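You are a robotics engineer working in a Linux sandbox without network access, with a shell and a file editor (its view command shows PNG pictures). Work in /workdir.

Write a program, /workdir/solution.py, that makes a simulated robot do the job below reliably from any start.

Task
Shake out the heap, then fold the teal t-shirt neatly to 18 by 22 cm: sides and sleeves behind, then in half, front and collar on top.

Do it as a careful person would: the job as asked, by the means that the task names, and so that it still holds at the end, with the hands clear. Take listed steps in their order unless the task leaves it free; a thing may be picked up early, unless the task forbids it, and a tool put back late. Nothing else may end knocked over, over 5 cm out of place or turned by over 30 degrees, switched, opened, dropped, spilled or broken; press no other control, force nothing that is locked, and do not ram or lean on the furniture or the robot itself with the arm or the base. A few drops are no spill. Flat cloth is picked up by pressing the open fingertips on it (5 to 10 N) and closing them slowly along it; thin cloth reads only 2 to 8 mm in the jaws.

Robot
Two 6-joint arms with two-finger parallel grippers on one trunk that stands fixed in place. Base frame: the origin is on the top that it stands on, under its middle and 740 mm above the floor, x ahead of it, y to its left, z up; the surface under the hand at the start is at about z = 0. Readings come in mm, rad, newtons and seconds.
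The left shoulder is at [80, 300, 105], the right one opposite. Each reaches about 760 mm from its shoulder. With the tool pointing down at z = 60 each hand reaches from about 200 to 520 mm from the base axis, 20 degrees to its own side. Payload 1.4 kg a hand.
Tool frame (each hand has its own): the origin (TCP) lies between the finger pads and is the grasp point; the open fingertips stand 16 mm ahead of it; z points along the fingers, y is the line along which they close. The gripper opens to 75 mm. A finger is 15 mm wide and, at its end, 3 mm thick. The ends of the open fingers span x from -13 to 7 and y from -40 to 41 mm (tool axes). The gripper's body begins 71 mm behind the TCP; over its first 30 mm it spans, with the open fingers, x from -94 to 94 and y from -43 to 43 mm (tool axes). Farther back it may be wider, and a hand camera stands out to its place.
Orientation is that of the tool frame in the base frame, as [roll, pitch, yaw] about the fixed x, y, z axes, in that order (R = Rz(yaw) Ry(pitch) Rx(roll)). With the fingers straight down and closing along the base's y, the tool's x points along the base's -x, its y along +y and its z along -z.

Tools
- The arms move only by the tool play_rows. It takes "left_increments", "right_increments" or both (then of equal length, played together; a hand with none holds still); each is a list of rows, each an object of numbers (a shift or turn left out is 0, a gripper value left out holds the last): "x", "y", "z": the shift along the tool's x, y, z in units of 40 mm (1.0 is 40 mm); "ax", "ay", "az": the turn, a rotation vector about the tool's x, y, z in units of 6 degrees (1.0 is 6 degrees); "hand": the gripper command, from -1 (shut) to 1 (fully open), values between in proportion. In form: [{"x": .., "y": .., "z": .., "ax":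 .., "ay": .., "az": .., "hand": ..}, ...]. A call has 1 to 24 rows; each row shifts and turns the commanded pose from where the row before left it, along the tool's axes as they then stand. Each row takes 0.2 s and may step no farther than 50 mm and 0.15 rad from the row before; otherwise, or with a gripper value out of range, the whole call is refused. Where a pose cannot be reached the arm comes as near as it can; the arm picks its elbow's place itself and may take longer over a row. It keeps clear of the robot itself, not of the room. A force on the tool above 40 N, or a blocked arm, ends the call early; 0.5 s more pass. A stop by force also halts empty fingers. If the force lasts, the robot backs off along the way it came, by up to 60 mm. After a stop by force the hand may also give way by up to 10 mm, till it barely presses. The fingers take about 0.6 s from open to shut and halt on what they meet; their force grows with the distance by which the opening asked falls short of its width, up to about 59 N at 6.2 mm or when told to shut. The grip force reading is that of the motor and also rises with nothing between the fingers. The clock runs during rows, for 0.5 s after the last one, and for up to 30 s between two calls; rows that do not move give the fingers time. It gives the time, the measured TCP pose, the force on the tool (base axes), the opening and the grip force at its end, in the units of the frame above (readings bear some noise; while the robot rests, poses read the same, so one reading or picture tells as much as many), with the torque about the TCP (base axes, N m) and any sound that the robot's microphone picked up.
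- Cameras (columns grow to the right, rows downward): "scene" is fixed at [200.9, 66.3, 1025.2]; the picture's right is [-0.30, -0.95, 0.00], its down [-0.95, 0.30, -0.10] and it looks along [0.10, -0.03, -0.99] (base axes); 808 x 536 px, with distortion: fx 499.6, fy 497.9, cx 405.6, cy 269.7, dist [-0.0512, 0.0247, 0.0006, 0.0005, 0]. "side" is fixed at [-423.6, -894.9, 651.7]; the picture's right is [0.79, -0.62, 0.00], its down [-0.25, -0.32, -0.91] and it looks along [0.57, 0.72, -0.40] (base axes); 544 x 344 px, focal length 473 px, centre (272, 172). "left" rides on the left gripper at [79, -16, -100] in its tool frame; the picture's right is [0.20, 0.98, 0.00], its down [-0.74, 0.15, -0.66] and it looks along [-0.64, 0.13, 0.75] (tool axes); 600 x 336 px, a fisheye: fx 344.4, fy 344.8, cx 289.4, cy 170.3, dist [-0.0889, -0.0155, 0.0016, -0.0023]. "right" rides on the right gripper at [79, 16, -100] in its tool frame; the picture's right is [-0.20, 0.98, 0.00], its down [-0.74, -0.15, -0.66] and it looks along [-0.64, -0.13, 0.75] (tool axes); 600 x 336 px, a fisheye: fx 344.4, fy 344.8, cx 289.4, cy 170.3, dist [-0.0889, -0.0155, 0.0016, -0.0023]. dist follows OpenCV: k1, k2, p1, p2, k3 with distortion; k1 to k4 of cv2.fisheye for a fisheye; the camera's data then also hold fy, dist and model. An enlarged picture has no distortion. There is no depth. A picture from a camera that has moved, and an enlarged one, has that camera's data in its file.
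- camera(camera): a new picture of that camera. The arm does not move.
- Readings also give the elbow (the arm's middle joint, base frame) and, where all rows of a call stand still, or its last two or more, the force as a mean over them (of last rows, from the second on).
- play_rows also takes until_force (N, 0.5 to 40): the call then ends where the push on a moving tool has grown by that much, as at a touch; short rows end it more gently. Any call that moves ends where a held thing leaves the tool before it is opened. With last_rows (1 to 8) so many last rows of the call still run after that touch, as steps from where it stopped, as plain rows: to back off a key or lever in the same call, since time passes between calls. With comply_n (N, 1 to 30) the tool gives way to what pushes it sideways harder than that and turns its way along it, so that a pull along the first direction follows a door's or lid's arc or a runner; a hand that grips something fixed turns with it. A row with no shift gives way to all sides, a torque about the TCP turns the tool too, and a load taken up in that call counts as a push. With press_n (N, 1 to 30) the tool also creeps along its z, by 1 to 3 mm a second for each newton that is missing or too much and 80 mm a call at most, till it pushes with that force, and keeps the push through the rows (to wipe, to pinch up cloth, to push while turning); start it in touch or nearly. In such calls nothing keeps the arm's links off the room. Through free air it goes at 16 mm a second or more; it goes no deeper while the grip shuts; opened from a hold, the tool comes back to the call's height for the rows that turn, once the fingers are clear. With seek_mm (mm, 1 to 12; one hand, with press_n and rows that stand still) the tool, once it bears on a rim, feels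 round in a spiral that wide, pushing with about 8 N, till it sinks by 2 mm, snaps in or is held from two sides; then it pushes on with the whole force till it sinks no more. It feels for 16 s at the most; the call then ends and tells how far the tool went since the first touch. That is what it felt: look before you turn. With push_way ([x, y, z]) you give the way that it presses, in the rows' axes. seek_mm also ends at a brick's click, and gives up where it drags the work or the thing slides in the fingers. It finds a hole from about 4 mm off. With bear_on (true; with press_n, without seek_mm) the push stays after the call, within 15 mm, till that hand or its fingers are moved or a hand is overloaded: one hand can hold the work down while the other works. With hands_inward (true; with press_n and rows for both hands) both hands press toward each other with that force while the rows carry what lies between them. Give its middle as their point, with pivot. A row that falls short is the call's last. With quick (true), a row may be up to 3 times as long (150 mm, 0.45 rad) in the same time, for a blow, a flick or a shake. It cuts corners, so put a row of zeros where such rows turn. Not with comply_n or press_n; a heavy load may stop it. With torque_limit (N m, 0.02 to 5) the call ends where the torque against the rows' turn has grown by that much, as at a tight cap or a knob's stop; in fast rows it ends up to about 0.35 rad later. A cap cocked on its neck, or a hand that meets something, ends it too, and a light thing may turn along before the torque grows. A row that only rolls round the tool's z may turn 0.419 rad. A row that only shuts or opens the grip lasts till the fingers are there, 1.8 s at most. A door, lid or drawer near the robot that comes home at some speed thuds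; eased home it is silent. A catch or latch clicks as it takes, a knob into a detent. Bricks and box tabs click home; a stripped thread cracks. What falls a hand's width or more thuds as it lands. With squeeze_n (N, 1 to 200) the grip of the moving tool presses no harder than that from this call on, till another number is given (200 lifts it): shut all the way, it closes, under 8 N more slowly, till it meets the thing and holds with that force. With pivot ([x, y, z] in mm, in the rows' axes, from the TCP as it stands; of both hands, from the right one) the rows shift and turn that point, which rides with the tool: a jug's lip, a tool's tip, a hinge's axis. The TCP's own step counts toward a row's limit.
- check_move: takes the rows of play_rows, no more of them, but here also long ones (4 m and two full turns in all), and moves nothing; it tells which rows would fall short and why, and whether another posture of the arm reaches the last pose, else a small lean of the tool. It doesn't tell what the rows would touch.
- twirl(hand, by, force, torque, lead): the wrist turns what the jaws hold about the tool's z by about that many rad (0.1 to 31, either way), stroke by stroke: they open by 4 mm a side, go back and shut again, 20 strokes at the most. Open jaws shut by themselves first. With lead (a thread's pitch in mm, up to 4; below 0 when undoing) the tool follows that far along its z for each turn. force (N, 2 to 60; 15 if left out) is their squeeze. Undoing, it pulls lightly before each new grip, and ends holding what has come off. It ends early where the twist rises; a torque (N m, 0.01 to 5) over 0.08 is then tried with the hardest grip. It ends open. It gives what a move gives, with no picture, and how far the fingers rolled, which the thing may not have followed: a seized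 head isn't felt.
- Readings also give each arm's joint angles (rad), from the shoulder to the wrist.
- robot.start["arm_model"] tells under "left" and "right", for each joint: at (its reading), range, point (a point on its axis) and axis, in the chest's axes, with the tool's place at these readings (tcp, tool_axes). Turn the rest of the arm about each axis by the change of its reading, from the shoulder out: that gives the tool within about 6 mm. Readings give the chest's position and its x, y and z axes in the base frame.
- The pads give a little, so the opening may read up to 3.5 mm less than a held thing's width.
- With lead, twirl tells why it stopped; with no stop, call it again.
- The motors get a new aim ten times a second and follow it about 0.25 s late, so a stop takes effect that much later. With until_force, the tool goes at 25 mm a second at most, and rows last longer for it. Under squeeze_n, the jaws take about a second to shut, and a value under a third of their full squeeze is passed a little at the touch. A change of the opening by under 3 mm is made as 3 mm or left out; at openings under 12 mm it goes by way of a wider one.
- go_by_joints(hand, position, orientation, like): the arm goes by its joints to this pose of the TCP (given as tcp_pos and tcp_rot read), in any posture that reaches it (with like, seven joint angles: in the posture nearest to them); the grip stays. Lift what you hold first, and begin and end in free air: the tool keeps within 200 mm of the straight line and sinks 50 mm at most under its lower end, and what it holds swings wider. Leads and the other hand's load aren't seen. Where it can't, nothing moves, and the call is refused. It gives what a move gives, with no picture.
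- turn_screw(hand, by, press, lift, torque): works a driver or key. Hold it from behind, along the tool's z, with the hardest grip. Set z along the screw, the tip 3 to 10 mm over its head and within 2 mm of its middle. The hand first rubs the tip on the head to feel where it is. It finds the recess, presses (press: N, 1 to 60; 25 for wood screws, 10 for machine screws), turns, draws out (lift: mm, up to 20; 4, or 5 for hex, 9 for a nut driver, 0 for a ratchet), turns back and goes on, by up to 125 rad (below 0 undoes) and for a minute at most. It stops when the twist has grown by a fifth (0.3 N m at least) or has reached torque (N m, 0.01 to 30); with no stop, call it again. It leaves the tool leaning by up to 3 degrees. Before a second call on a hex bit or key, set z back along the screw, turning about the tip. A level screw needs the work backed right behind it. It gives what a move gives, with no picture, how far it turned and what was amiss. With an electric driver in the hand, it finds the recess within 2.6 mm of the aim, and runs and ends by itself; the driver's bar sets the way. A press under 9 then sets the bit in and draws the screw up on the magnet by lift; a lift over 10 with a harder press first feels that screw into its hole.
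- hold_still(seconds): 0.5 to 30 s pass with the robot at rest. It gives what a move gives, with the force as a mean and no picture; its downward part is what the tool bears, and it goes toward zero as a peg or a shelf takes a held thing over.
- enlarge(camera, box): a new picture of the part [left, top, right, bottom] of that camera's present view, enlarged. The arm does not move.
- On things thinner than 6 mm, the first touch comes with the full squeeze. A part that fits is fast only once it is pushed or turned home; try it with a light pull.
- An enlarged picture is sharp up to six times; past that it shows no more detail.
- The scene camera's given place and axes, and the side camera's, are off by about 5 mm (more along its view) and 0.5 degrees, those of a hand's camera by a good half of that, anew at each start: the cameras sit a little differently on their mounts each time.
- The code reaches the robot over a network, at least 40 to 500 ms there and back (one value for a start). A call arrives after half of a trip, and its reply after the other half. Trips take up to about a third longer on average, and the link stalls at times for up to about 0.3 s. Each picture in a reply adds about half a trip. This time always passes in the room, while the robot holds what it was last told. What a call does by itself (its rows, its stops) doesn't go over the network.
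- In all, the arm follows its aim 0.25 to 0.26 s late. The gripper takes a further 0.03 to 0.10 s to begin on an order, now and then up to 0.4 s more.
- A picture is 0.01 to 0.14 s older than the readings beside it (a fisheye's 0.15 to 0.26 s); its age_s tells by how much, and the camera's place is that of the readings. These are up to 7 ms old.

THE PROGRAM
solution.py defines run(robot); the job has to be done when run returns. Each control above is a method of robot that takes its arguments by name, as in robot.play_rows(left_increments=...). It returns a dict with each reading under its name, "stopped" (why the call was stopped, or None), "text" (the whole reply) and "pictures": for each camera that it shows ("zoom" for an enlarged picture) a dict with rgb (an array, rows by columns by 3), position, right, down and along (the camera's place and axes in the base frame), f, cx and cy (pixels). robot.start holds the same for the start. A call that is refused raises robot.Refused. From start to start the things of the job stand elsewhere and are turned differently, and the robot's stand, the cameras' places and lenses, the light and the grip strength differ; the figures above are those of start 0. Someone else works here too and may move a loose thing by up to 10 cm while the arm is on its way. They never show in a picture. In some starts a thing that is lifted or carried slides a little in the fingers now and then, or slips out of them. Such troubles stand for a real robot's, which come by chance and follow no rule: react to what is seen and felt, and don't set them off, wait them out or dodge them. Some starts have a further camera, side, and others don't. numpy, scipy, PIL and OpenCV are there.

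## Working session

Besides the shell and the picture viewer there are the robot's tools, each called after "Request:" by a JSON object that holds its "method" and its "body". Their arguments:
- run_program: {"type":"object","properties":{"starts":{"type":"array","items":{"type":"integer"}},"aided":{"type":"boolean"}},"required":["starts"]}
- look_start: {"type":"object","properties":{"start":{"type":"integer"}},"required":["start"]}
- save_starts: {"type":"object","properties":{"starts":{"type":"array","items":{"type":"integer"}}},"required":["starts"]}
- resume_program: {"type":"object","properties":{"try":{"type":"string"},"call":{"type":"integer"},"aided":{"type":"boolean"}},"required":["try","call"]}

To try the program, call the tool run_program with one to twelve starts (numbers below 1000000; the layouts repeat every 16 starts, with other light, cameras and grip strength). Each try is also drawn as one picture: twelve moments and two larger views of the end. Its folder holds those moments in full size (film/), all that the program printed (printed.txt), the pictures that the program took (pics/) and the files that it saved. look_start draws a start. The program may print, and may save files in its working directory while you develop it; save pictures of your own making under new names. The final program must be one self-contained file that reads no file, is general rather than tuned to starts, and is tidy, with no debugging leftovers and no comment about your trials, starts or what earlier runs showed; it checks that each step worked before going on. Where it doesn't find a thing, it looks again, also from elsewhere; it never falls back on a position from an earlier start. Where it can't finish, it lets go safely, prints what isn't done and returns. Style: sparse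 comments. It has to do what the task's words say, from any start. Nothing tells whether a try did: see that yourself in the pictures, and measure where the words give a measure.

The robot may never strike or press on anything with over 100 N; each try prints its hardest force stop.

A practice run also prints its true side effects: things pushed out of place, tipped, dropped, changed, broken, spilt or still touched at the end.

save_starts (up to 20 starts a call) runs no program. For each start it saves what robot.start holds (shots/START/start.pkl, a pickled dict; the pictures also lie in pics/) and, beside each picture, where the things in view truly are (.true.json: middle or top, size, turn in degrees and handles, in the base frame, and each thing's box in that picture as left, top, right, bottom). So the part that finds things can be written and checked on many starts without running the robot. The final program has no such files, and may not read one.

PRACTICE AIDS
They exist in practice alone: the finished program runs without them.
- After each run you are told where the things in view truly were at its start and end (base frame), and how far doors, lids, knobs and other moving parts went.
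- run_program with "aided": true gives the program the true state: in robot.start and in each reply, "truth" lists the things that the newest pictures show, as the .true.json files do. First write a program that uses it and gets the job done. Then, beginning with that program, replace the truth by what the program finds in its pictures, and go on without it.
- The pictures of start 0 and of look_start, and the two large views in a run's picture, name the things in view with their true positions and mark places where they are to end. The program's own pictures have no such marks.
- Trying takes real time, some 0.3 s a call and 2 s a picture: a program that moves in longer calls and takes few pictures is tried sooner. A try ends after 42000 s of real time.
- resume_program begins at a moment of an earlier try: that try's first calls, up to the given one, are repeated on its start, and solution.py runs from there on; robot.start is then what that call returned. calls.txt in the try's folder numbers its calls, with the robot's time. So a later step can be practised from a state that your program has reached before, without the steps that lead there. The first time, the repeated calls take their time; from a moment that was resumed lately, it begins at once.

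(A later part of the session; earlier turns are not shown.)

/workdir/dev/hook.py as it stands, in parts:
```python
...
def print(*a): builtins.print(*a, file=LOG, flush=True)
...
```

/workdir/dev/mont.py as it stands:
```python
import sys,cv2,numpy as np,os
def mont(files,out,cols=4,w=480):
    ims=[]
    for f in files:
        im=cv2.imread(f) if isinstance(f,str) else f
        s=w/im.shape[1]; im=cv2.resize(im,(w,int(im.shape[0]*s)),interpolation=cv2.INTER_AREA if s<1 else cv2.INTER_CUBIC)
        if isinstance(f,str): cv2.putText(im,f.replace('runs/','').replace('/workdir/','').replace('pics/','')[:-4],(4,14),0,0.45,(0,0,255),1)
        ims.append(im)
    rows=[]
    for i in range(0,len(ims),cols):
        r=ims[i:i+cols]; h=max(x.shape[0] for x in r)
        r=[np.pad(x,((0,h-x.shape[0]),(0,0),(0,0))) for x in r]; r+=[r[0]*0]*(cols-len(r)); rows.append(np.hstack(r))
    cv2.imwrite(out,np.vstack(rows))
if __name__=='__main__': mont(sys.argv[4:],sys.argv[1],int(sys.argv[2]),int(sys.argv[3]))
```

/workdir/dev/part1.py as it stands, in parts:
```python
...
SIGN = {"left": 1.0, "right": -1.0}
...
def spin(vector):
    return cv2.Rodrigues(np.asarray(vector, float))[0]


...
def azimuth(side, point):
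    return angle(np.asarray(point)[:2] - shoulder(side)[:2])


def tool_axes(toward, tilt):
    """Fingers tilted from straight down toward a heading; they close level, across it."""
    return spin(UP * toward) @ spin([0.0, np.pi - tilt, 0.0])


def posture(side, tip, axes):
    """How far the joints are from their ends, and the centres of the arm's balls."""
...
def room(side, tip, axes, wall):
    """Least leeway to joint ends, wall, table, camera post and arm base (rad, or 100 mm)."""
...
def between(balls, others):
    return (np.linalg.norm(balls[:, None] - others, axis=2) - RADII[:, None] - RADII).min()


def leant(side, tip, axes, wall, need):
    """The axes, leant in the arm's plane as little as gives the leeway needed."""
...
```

View /tmp/m.png

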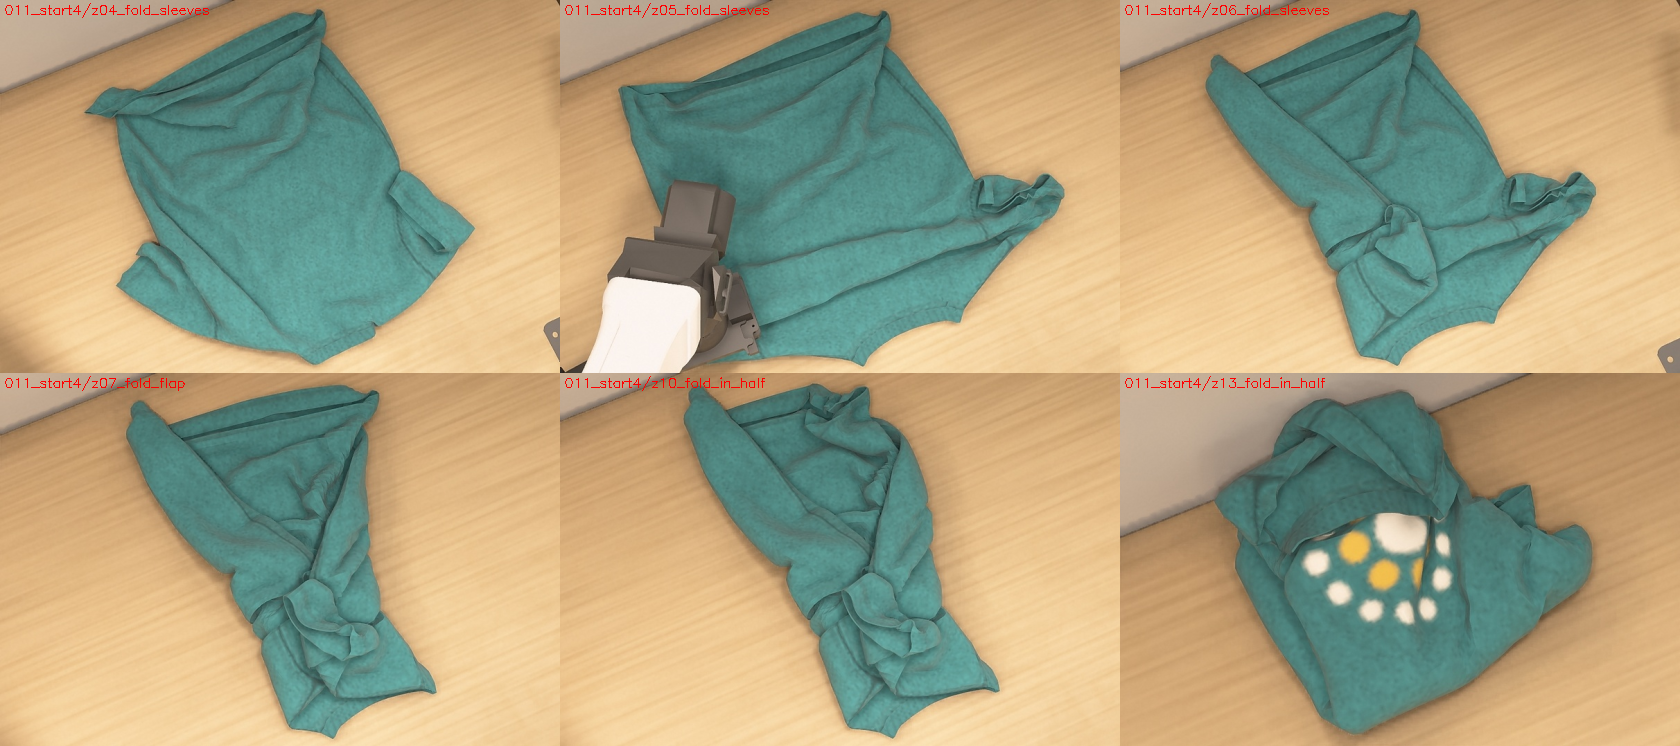

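View /workdir/runs/011_start4/film.png

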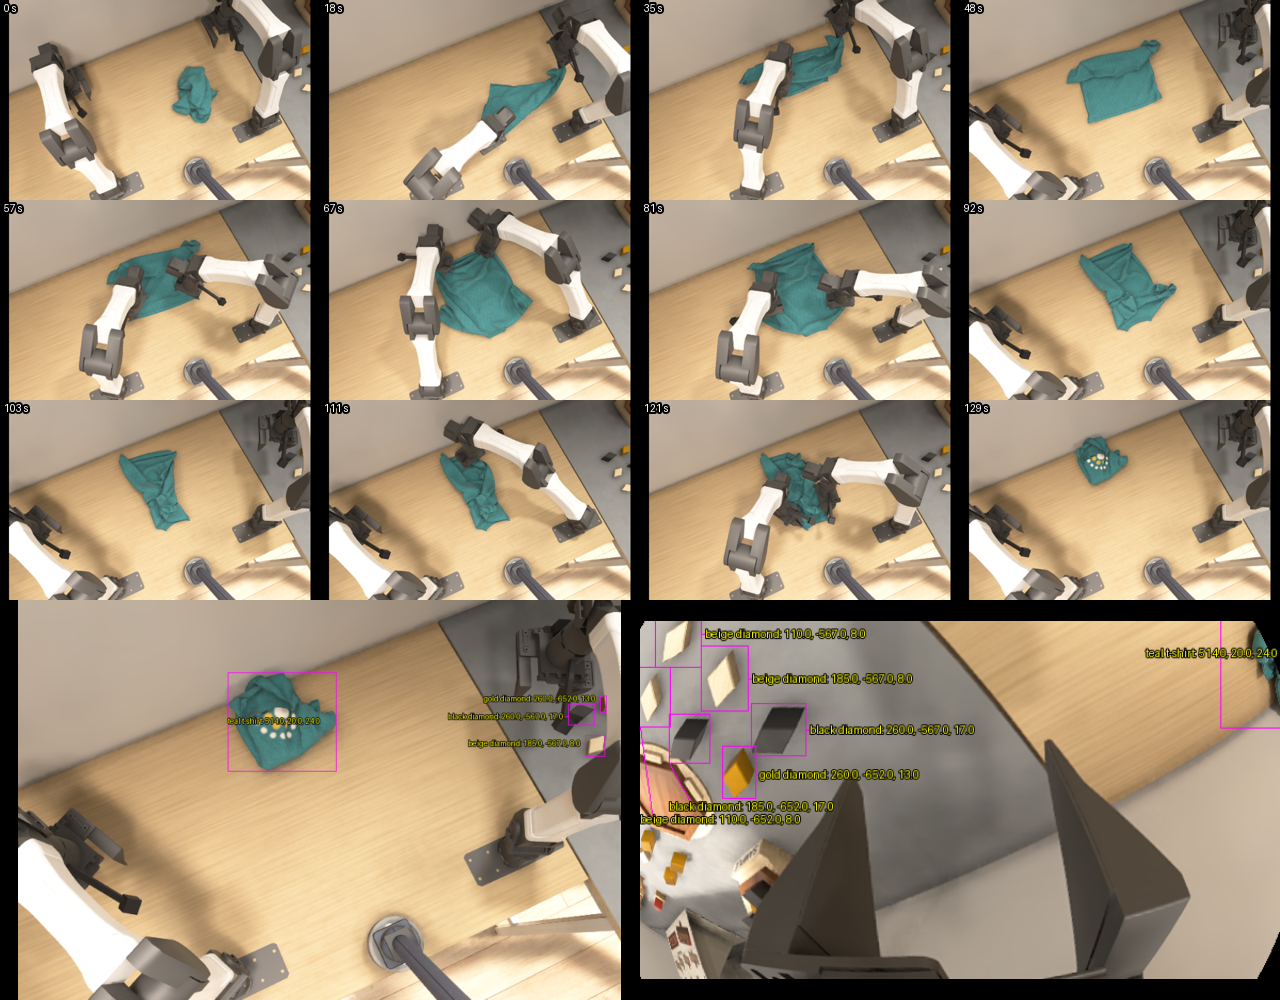

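```bash
cd /workdir; cat > /tmp/k.py <<'EOF'
exec(open('/workdir/dev/part1.py').read())
np.set_printoptions(precision=2,suppress=True,linewidth=200)
r=np.radians
def ax(side,h,t,ro): s=SIGN[side]; return tool_axes(r(h)*s,r(t))@spin([0,0,r(ro)*s])
# failing pose of run 010
for x in (110,130,150,170):
    tip=np.array([x,-138,470.]); a=leant('right',tip,tool_axes(azimuth('right',tip),0),590,.1); print(x,room('right',tip,a,590),a[:,2])
print('hem end')
for x in (75,85,100):
  tip=np.array([x,135,4.]); print(x,[ (h,[round(room('left',tip,ax('left',h,t,0),545),2) for t in (-20,-10,0,10,20)]) for h in (-50,-80)])
print('lay top')
for x,z in ((500,470),(500,430),(470,400),(400,330),(300,230),(200,130)):
    tip=np.array([x,135,z*1.]); a=leant('left',tip,tool_axes(azimuth('left',tip),0),545,.1); print(x,z,round(room('left',tip,a,545),2),a[:,2])
print('near hand (left arm mirrored)')
for x in (105,125,150):
  for y,z in ((-142,0),(-95,45),(-48,22)):
    tip=np.array([x,y,z*1.]); print(x,y,[(t,round(room('left',tip,ax('left',-90,t,0),545),2)) for t in (-30,-20,-10,0,20,40,50,55,60)])
print('half start: camera toward -x')
for x in (460,480,495):
  tip=np.array([x,76,0.])
  for h in (0,-30,-60,-90):
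    out=[]
    for t in (0,15,25,35):
        a=ax('left',h,t,0); 
        best=min(np.arange(-180,180,5),key=lambda ro:-(ax('left',h,t,ro)[:,0]@[-1,0,0])+10*abs(ax('left',h,t,ro)[0,1]))
        a=ax('left',h,t,best); b=posture('left',tip,a)[1]; out.append((t,int(best),round(room('left',tip,a,545),2),int(between(b,b*[1,-1,1])),round(a[2,1],2)))
    print(x,h,out)
print('half end: camera toward +x')
for x in (115,150,200,260):
  tip=np.array([x,78,40.])
  for h in (-50,-70,-90):
    print(x,h,[(t,ro,round(room('left',tip,ax('left',h,t,ro),545),2)) for t in (20,35,50,65) for ro in (90,110)])
print(ax('left',-70,45,90))
EOF
python3 /tmp/k.py | sed 's/np.float64//g'
```

```text
110 0.17193340920994982 [ 0.29  0.93 -0.25]
130 0.11852117976151733 [ 0.38  0.88 -0.29]
150 0.1441500203919701 [ 0.47  0.84 -0.29]
170 0.17336834206802965 [ 0.54  0.79 -0.29]
hem end
75 [(-50, [(0.41), (0.3), (0.18), (0.1), (0.06)]), (-80, [(0.1), (0.1), (-0.07), (-0.25), (-0.41)])]
85 [(-50, [(0.42), (0.28), (0.15), (0.05), (-0.0)]), (-80, [(0.19), (0.15), (-0.06), (-0.25), (-0.41)])]
100 [(-50, [(0.42), (0.28), (0.12), (0.0), (-0.08)]), (-80, [(0.33), (0.18), (-0.03), (-0.22), (-0.37)])]
lay top
500 470 0.15 [ 0.92 -0.35 -0.17]
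500 430 0.12 [ 0.89 -0.33 -0.32]
470 400 0.1 [ 0.82 -0.33 -0.47]
400 330 0.1 [ 0.59 -0.29 -0.75]
300 230 0.14 [ 0.32 -0.22 -0.92]
200 130 0.14 [ 0. -0. -1.]
near hand (left arm mirrored)
105 -142 [(-30, (-0.53)), (-20, (-0.36)), (-10, (-0.24)), (0, (0.18)), (20, (0.32)), (40, (0.18)), (50, (-0.06)), (55, (-0.19)), (60, (-0.31))]
105 -95 [(-30, (-0.57)), (-20, (-0.46)), (-10, (-0.07)), (0, (0.24)), (20, (0.31)), (40, (0.37)), (50, (0.27)), (55, (0.22)), (60, (0.14))]
105 -48 [(-30, (-0.36)), (-20, (-0.05)), (-10, (0.2)), (0, (0.34)), (20, (0.34)), (40, (0.17)), (50, (0.13)), (55, (0.03)), (60, (-0.09))]
125 -142 [(-30, (-0.54)), (-20, (-0.36)), (-10, (-0.24)), (0, (0.17)), (20, (0.52)), (40, (0.18)), (50, (-0.06)), (55, (-0.19)), (60, (-0.31))]
125 -95 [(-30, (-0.57)), (-20, (-0.46)), (-10, (-0.09)), (0, (0.23)), (20, (0.51)), (40, (0.54)), (50, (0.39)), (55, (0.26)), (60, (0.14))]
125 -48 [(-30, (-0.39)), (-20, (-0.06)), (-10, (0.2)), (0, (0.43)), (20, (0.51)), (40, (0.36)), (50, (0.16)), (55, (0.03)), (60, (-0.09))]
150 -142 [(-30, (-0.56)), (-20, (-0.36)), (-10, (-0.23)), (0, (0.14)), (20, (0.63)), (40, (0.18)), (50, (-0.06)), (55, (-0.19)), (60, (-0.31))]
150 -95 [(-30, (-0.57)), (-20, (-0.46)), (-10, (-0.12)), (0, (0.22)), (20, (0.67)), (40, (0.63)), (50, (0.39)), (55, (0.26)), (60, (0.14))]
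150 -48 [(-30, (-0.44)), (-20, (-0.08)), (-10, (0.18)), (0, (0.42)), (20, (0.7)), (40, (0.4)), (50, (0.16)), (55, (0.03)), (60, (-0.09))]
half start: camera toward -x
460 0 [(0, 0, (-0.56), 14, (0.0)), (15, 0, (-0.04), 10, (0.0)), (25, 0, (0.32), 9, (0.0)), (35, 0, (0.3), 9, (0.0))]
460 -30 [(0, -30, (-0.56), 14, (-0.0)), (15, -30, (-0.12), 66, (-0.13)), (25, -30, (0.19), 102, (-0.21)), (35, -35, (0.38), 108, (-0.33))]
460 -60 [(0, -60, (-0.56), 14, (-0.0)), (15, -60, (-0.33), 106, (-0.22)), (25, -60, (-0.16), 110, (-0.37)), (35, -65, (0.01), 113, (-0.52))]
460 -90 [(0, -90, (-0.56), 14, (-0.0)), (15, -90, (-0.58), 108, (-0.26)), (25, -90, (-0.6), 112, (-0.42)), (35, -90, (-0.6), 115, (-0.57))]
480 0 [(0, 0, (-0.77), 17, (0.0)), (15, 0, (-0.25), 13, (0.0)), (25, 0, (0.11), 12, (0.0)), (35, 0, (0.3), 12, (0.0))]
480 -30 [(0, -30, (-0.77), 17, (-0.0)), (15, -30, (-0.33), 68, (-0.13)), (25, -30, (-0.01), 104, (-0.21)), (35, -35, (0.21), 108, (-0.33))]
480 -60 [(0, -60, (-0.77), 17, (-0.0)), (15, -60, (-0.53), 107, (-0.22)), (25, -60, (-0.36), 110, (-0.37)), (35, -65, (-0.19), 113, (-0.52))]
480 -90 [(0, -90, (-0.77), 17, (-0.0)), (15, -90, (-0.79), 108, (-0.26)), (25, -90, (-0.8), 112, (-0.42)), (35, -90, (-0.81), 115, (-0.57))]
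495 0 [(0, 0, (-0.92), 18, (0.0)), (15, 0, (-0.4), 14, (0.0)), (25, 0, (-0.04), 14, (0.0)), (35, 0, (0.17), 15, (0.0))]
495 -30 [(0, -30, (-0.92), 18, (-0.0)), (15, -30, (-0.48), 70, (-0.13)), (25, -30, (-0.17), 106, (-0.21)), (35, -35, (0.06), 108, (-0.33))]
495 -60 [(0, -60, (-0.92), 18, (-0.0)), (15, -60, (-0.68), 107, (-0.22)), (25, -60, (-0.51), 110, (-0.37)), (35, -65, (-0.34), 113, (-0.52))]
495 -90 [(0, -90, (-0.92), 18, (-0.0)), (15, -90, (-0.94), 108, (-0.26)), (25, -90, (-0.95), 112, (-0.42)), (35, -90, (-0.96), 115, (-0.57))]
half end: camera toward +x
115 -50 [(20, 90, (-0.1)), (20, 110, (-0.0)), (35, 90, (-0.02)), (35, 110, (0.1)), (50, 90, (-0.01)), (50, 110, (-0.06)), (65, 90, (-0.17)), (65, 110, (-0.2))]
115 -70 [(20, 90, (0.1)), (20, 110, (0.26)), (35, 90, (0.27)), (35, 110, (0.27)), (50, 90, (0.11)), (50, 110, (0.06)), (65, 90, (-0.74)), (65, 110, (-0.79))]
115 -90 [(20, 90, (0.33)), (20, 110, (0.03)), (35, 90, (0.28)), (35, 110, (0.01)), (50, 90, (0.05)), (50, 110, (-0.03)), (65, 90, (-0.95)), (65, 110, (-0.9))]
150 -50 [(20, 90, (0.14)), (20, 110, (0.19)), (35, 90, (0.16)), (35, 110, (0.24)), (50, 90, (0.21)), (50, 110, (0.17)), (65, 90, (-0.25)), (65, 110, (-0.29))]
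150 -70 [(20, 90, (0.3)), (20, 110, (0.31)), (35, 90, (0.32)), (35, 110, (0.27)), (50, 90, (0.08)), (50, 110, (0.03)), (65, 90, (-0.88)), (65, 110, (-0.94))]
150 -90 [(20, 90, (0.21)), (20, 110, (-0.18)), (35, 90, (0.16)), (35, 110, (-0.24)), (50, 90, (0.08)), (50, 110, (-0.28)), (65, 90, (-0.91)), (65, 110, (-0.92))]
200 -50 [(20, 90, (0.56)), (20, 110, (0.5)), (35, 90, (0.41)), (35, 110, (0.35)), (50, 90, (0.16)), (50, 110, (0.11)), (65, 90, (-0.45)), (65, 110, (-0.51))]
200 -70 [(20, 90, (0.42)), (20, 110, (0.05)), (35, 90, (0.35)), (35, 110, (0.04)), (50, 90, (0.09)), (50, 110, (0.04)), (65, 90, (-0.77)), (65, 110, (-0.83))]
200 -90 [(20, 90, (-0.04)), (20, 110, (-0.44)), (35, 90, (-0.12)), (35, 110, (-0.53)), (50, 90, (-0.17)), (50, 110, (-0.59)), (65, 90, (-0.43)), (65, 110, (-0.56))]
260 -50 [(20, 90, (0.61)), (20, 110, (0.26)), (35, 90, (0.46)), (35, 110, (0.26)), (50, 90, (0.19)), (50, 110, (0.13)), (65, 90, (-0.33)), (65, 110, (-0.39))]
260 -70 [(20, 90, (0.19)), (20, 110, (-0.19)), (35, 90, (0.16)), (35, 110, (-0.22)), (50, 90, (0.17)), (50, 110, (-0.21)), (65, 90, (-0.35)), (65, 110, (-0.38))]
260 -90 [(20, 90, (-0.26)), (20, 110, (-0.66)), (35, 90, (-0.35)), (35, 110, (-0.76)), (50, 90, (-0.4)), (50, 110, (-0.82)), (65, 90, (-0.38)), (65, 110, (-0.79))]
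[[ 0.94  0.24  0.24]
 [ 0.34 -0.66 -0.66]
 [-0.    0.71 -0.71]]
```

```bash
cd /workdir; ls shots/*/pics/000_side.png | wc -l; python3 dev/mont.py /tmp/m.png 4 420 $(for i in $(seq 0 15); do ls shots/$i/pics/000_side.png 2>/dev/null; done); cat dev/lib0.py | head -60
```

```text
16
import numpy as np, cv2, time
from scipy.spatial.transform import Rotation as Rot, Slerp
SIDES=('left','right')
SGN={'left':1.0,'right':-1.0}
L1,L2,L3,BEND=264.0,252.3,74.0,0.2403
TOOL=np.array([44.0,0.0,166.3])
def base(side): return np.array([60.0,300.0*SGN[side],105.0])
def unit(v):
    v=np.asarray(v,float); return v/max(np.linalg.norm(v),1e-9)
def ik(side,p,R):
    """returns (margin, q, points)"""
    W=np.asarray(p,float)-R@TOOL; b=base(side); d=W-b
    q1=np.arctan2(d[1],d[0]); u=np.array([np.cos(q1),np.sin(q1),0]); n=np.array([-u[1],u[0],0]); a=R[:,2]
    q5=np.arcsin(np.clip(a@n,-1,1)); pitch=np.arctan2(a@u,a[2])%(2*np.pi)
    if pitch>1.6*np.pi: pitch-=2*np.pi
    l=u*np.sin(pitch)+np.array([0,0,np.cos(pitch)])
    J=W-L3*l; r=(J-b)@u-20; h=J[2]-b[2]; D=np.hypot(r,h)
    c=np.clip((D*D-L1*L1-L2*L2)/(2*L1*L2),-1,1); e=np.arccos(c)
    q2=np.arctan2(r,h)-np.arctan2(L2*np.sin(e),L1+L2*np.cos(e)); q3=e+BEND; q4=pitch-q2-q3
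    x0=np.cross(n,l); y0=np.cross(a,x0)
    q6=np.arctan2(R[:,0]@y0,R[:,0]@x0)
    E=b+20*u+L1*(u*np.sin(q2)+np.array([0,0,np.cos(q2)]))
    m=min((L1+L2-D)/150,q2+1.536,2.059-q2,3.054-q3,1.536-abs(q4),1.536-abs(q5),2.059-abs(q6),2.5-abs(q1))
    return m,np.array([q1,q2,q3,q4,q5,q6]),dict(E=E,J=J,W=W,x0=x0,l=l)
def orient(az,tilt,roll=0.0):
    """fingers lean by tilt from straight down toward azimuth az; roll about the fingers"""
    return (Rot.from_euler('z',az)*Rot.from_euler('y',np.pi-tilt)*Rot.from_euler('z',roll)).as_matrix()
def azimuth(side,p):
    d=np.asarray(p)[:2]-base(side)[:2]; return np.arctan2(d[1],d[0])
def auto(side,p,roll=0.0,tmin=0.0,wall=545,az=None):
    a=azimuth(side,p) if az is None else az
    best=None
    for t in np.arange(tmin,2.3,0.03):
        R=orient(a,t,roll); m,q,pt=ik(side,p,R)
        front=(pt['W']-pt['x0']*65)[0]+25
        m=min(m,(wall-front)/200+0.1)
        if m>0.1: return R
        if best is None or m>best[0]: best=(m,R)
    print('unreachable',side,np.round(p),best[0])
    return best[1]
class Bot:
    def __init__(s,robot):
        s.r=robot; s.last=robot.start; s.cmd={}; s.grip={}
        if 'left_tcp_pos' not in s.last: s.last=robot.hold_still(seconds=0.5)
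        for k in SIDES:
            s.sync(k); s.grip[k]=1.0 if s.last[k+'_opening']>30 else -1.0
        s.truth=robot.start.get('truth'); s.t0=time.time()
    def pos(s,k): return np.array(s.last[k+'_tcp_pos'])
    def rot(s,k): return Rot.from_euler('xyz',s.last[k+'_tcp_rot']).as_matrix()
    def sync(s,k): s.cmd[k]=(s.pos(k),s.rot(k))
    def play(s,paths,**kw):
        """paths: side -> list of (p,R,grip or None)"""
        n=max(len(v) for v in paths.values())
        for i in range(0,n,24):
            args={}
            for k,path in paths.items():
                rows=[]; p,R=s.cmd[k]
                for j in range(i,min(i+24,n)):
                    p2,R2,g=path[min(j,len(path)-1)]
                    d=R.T@(p2-p)/40; w=Rot.from_matrix(R.T@R2).as_rotvec()/np.radians(6)
```

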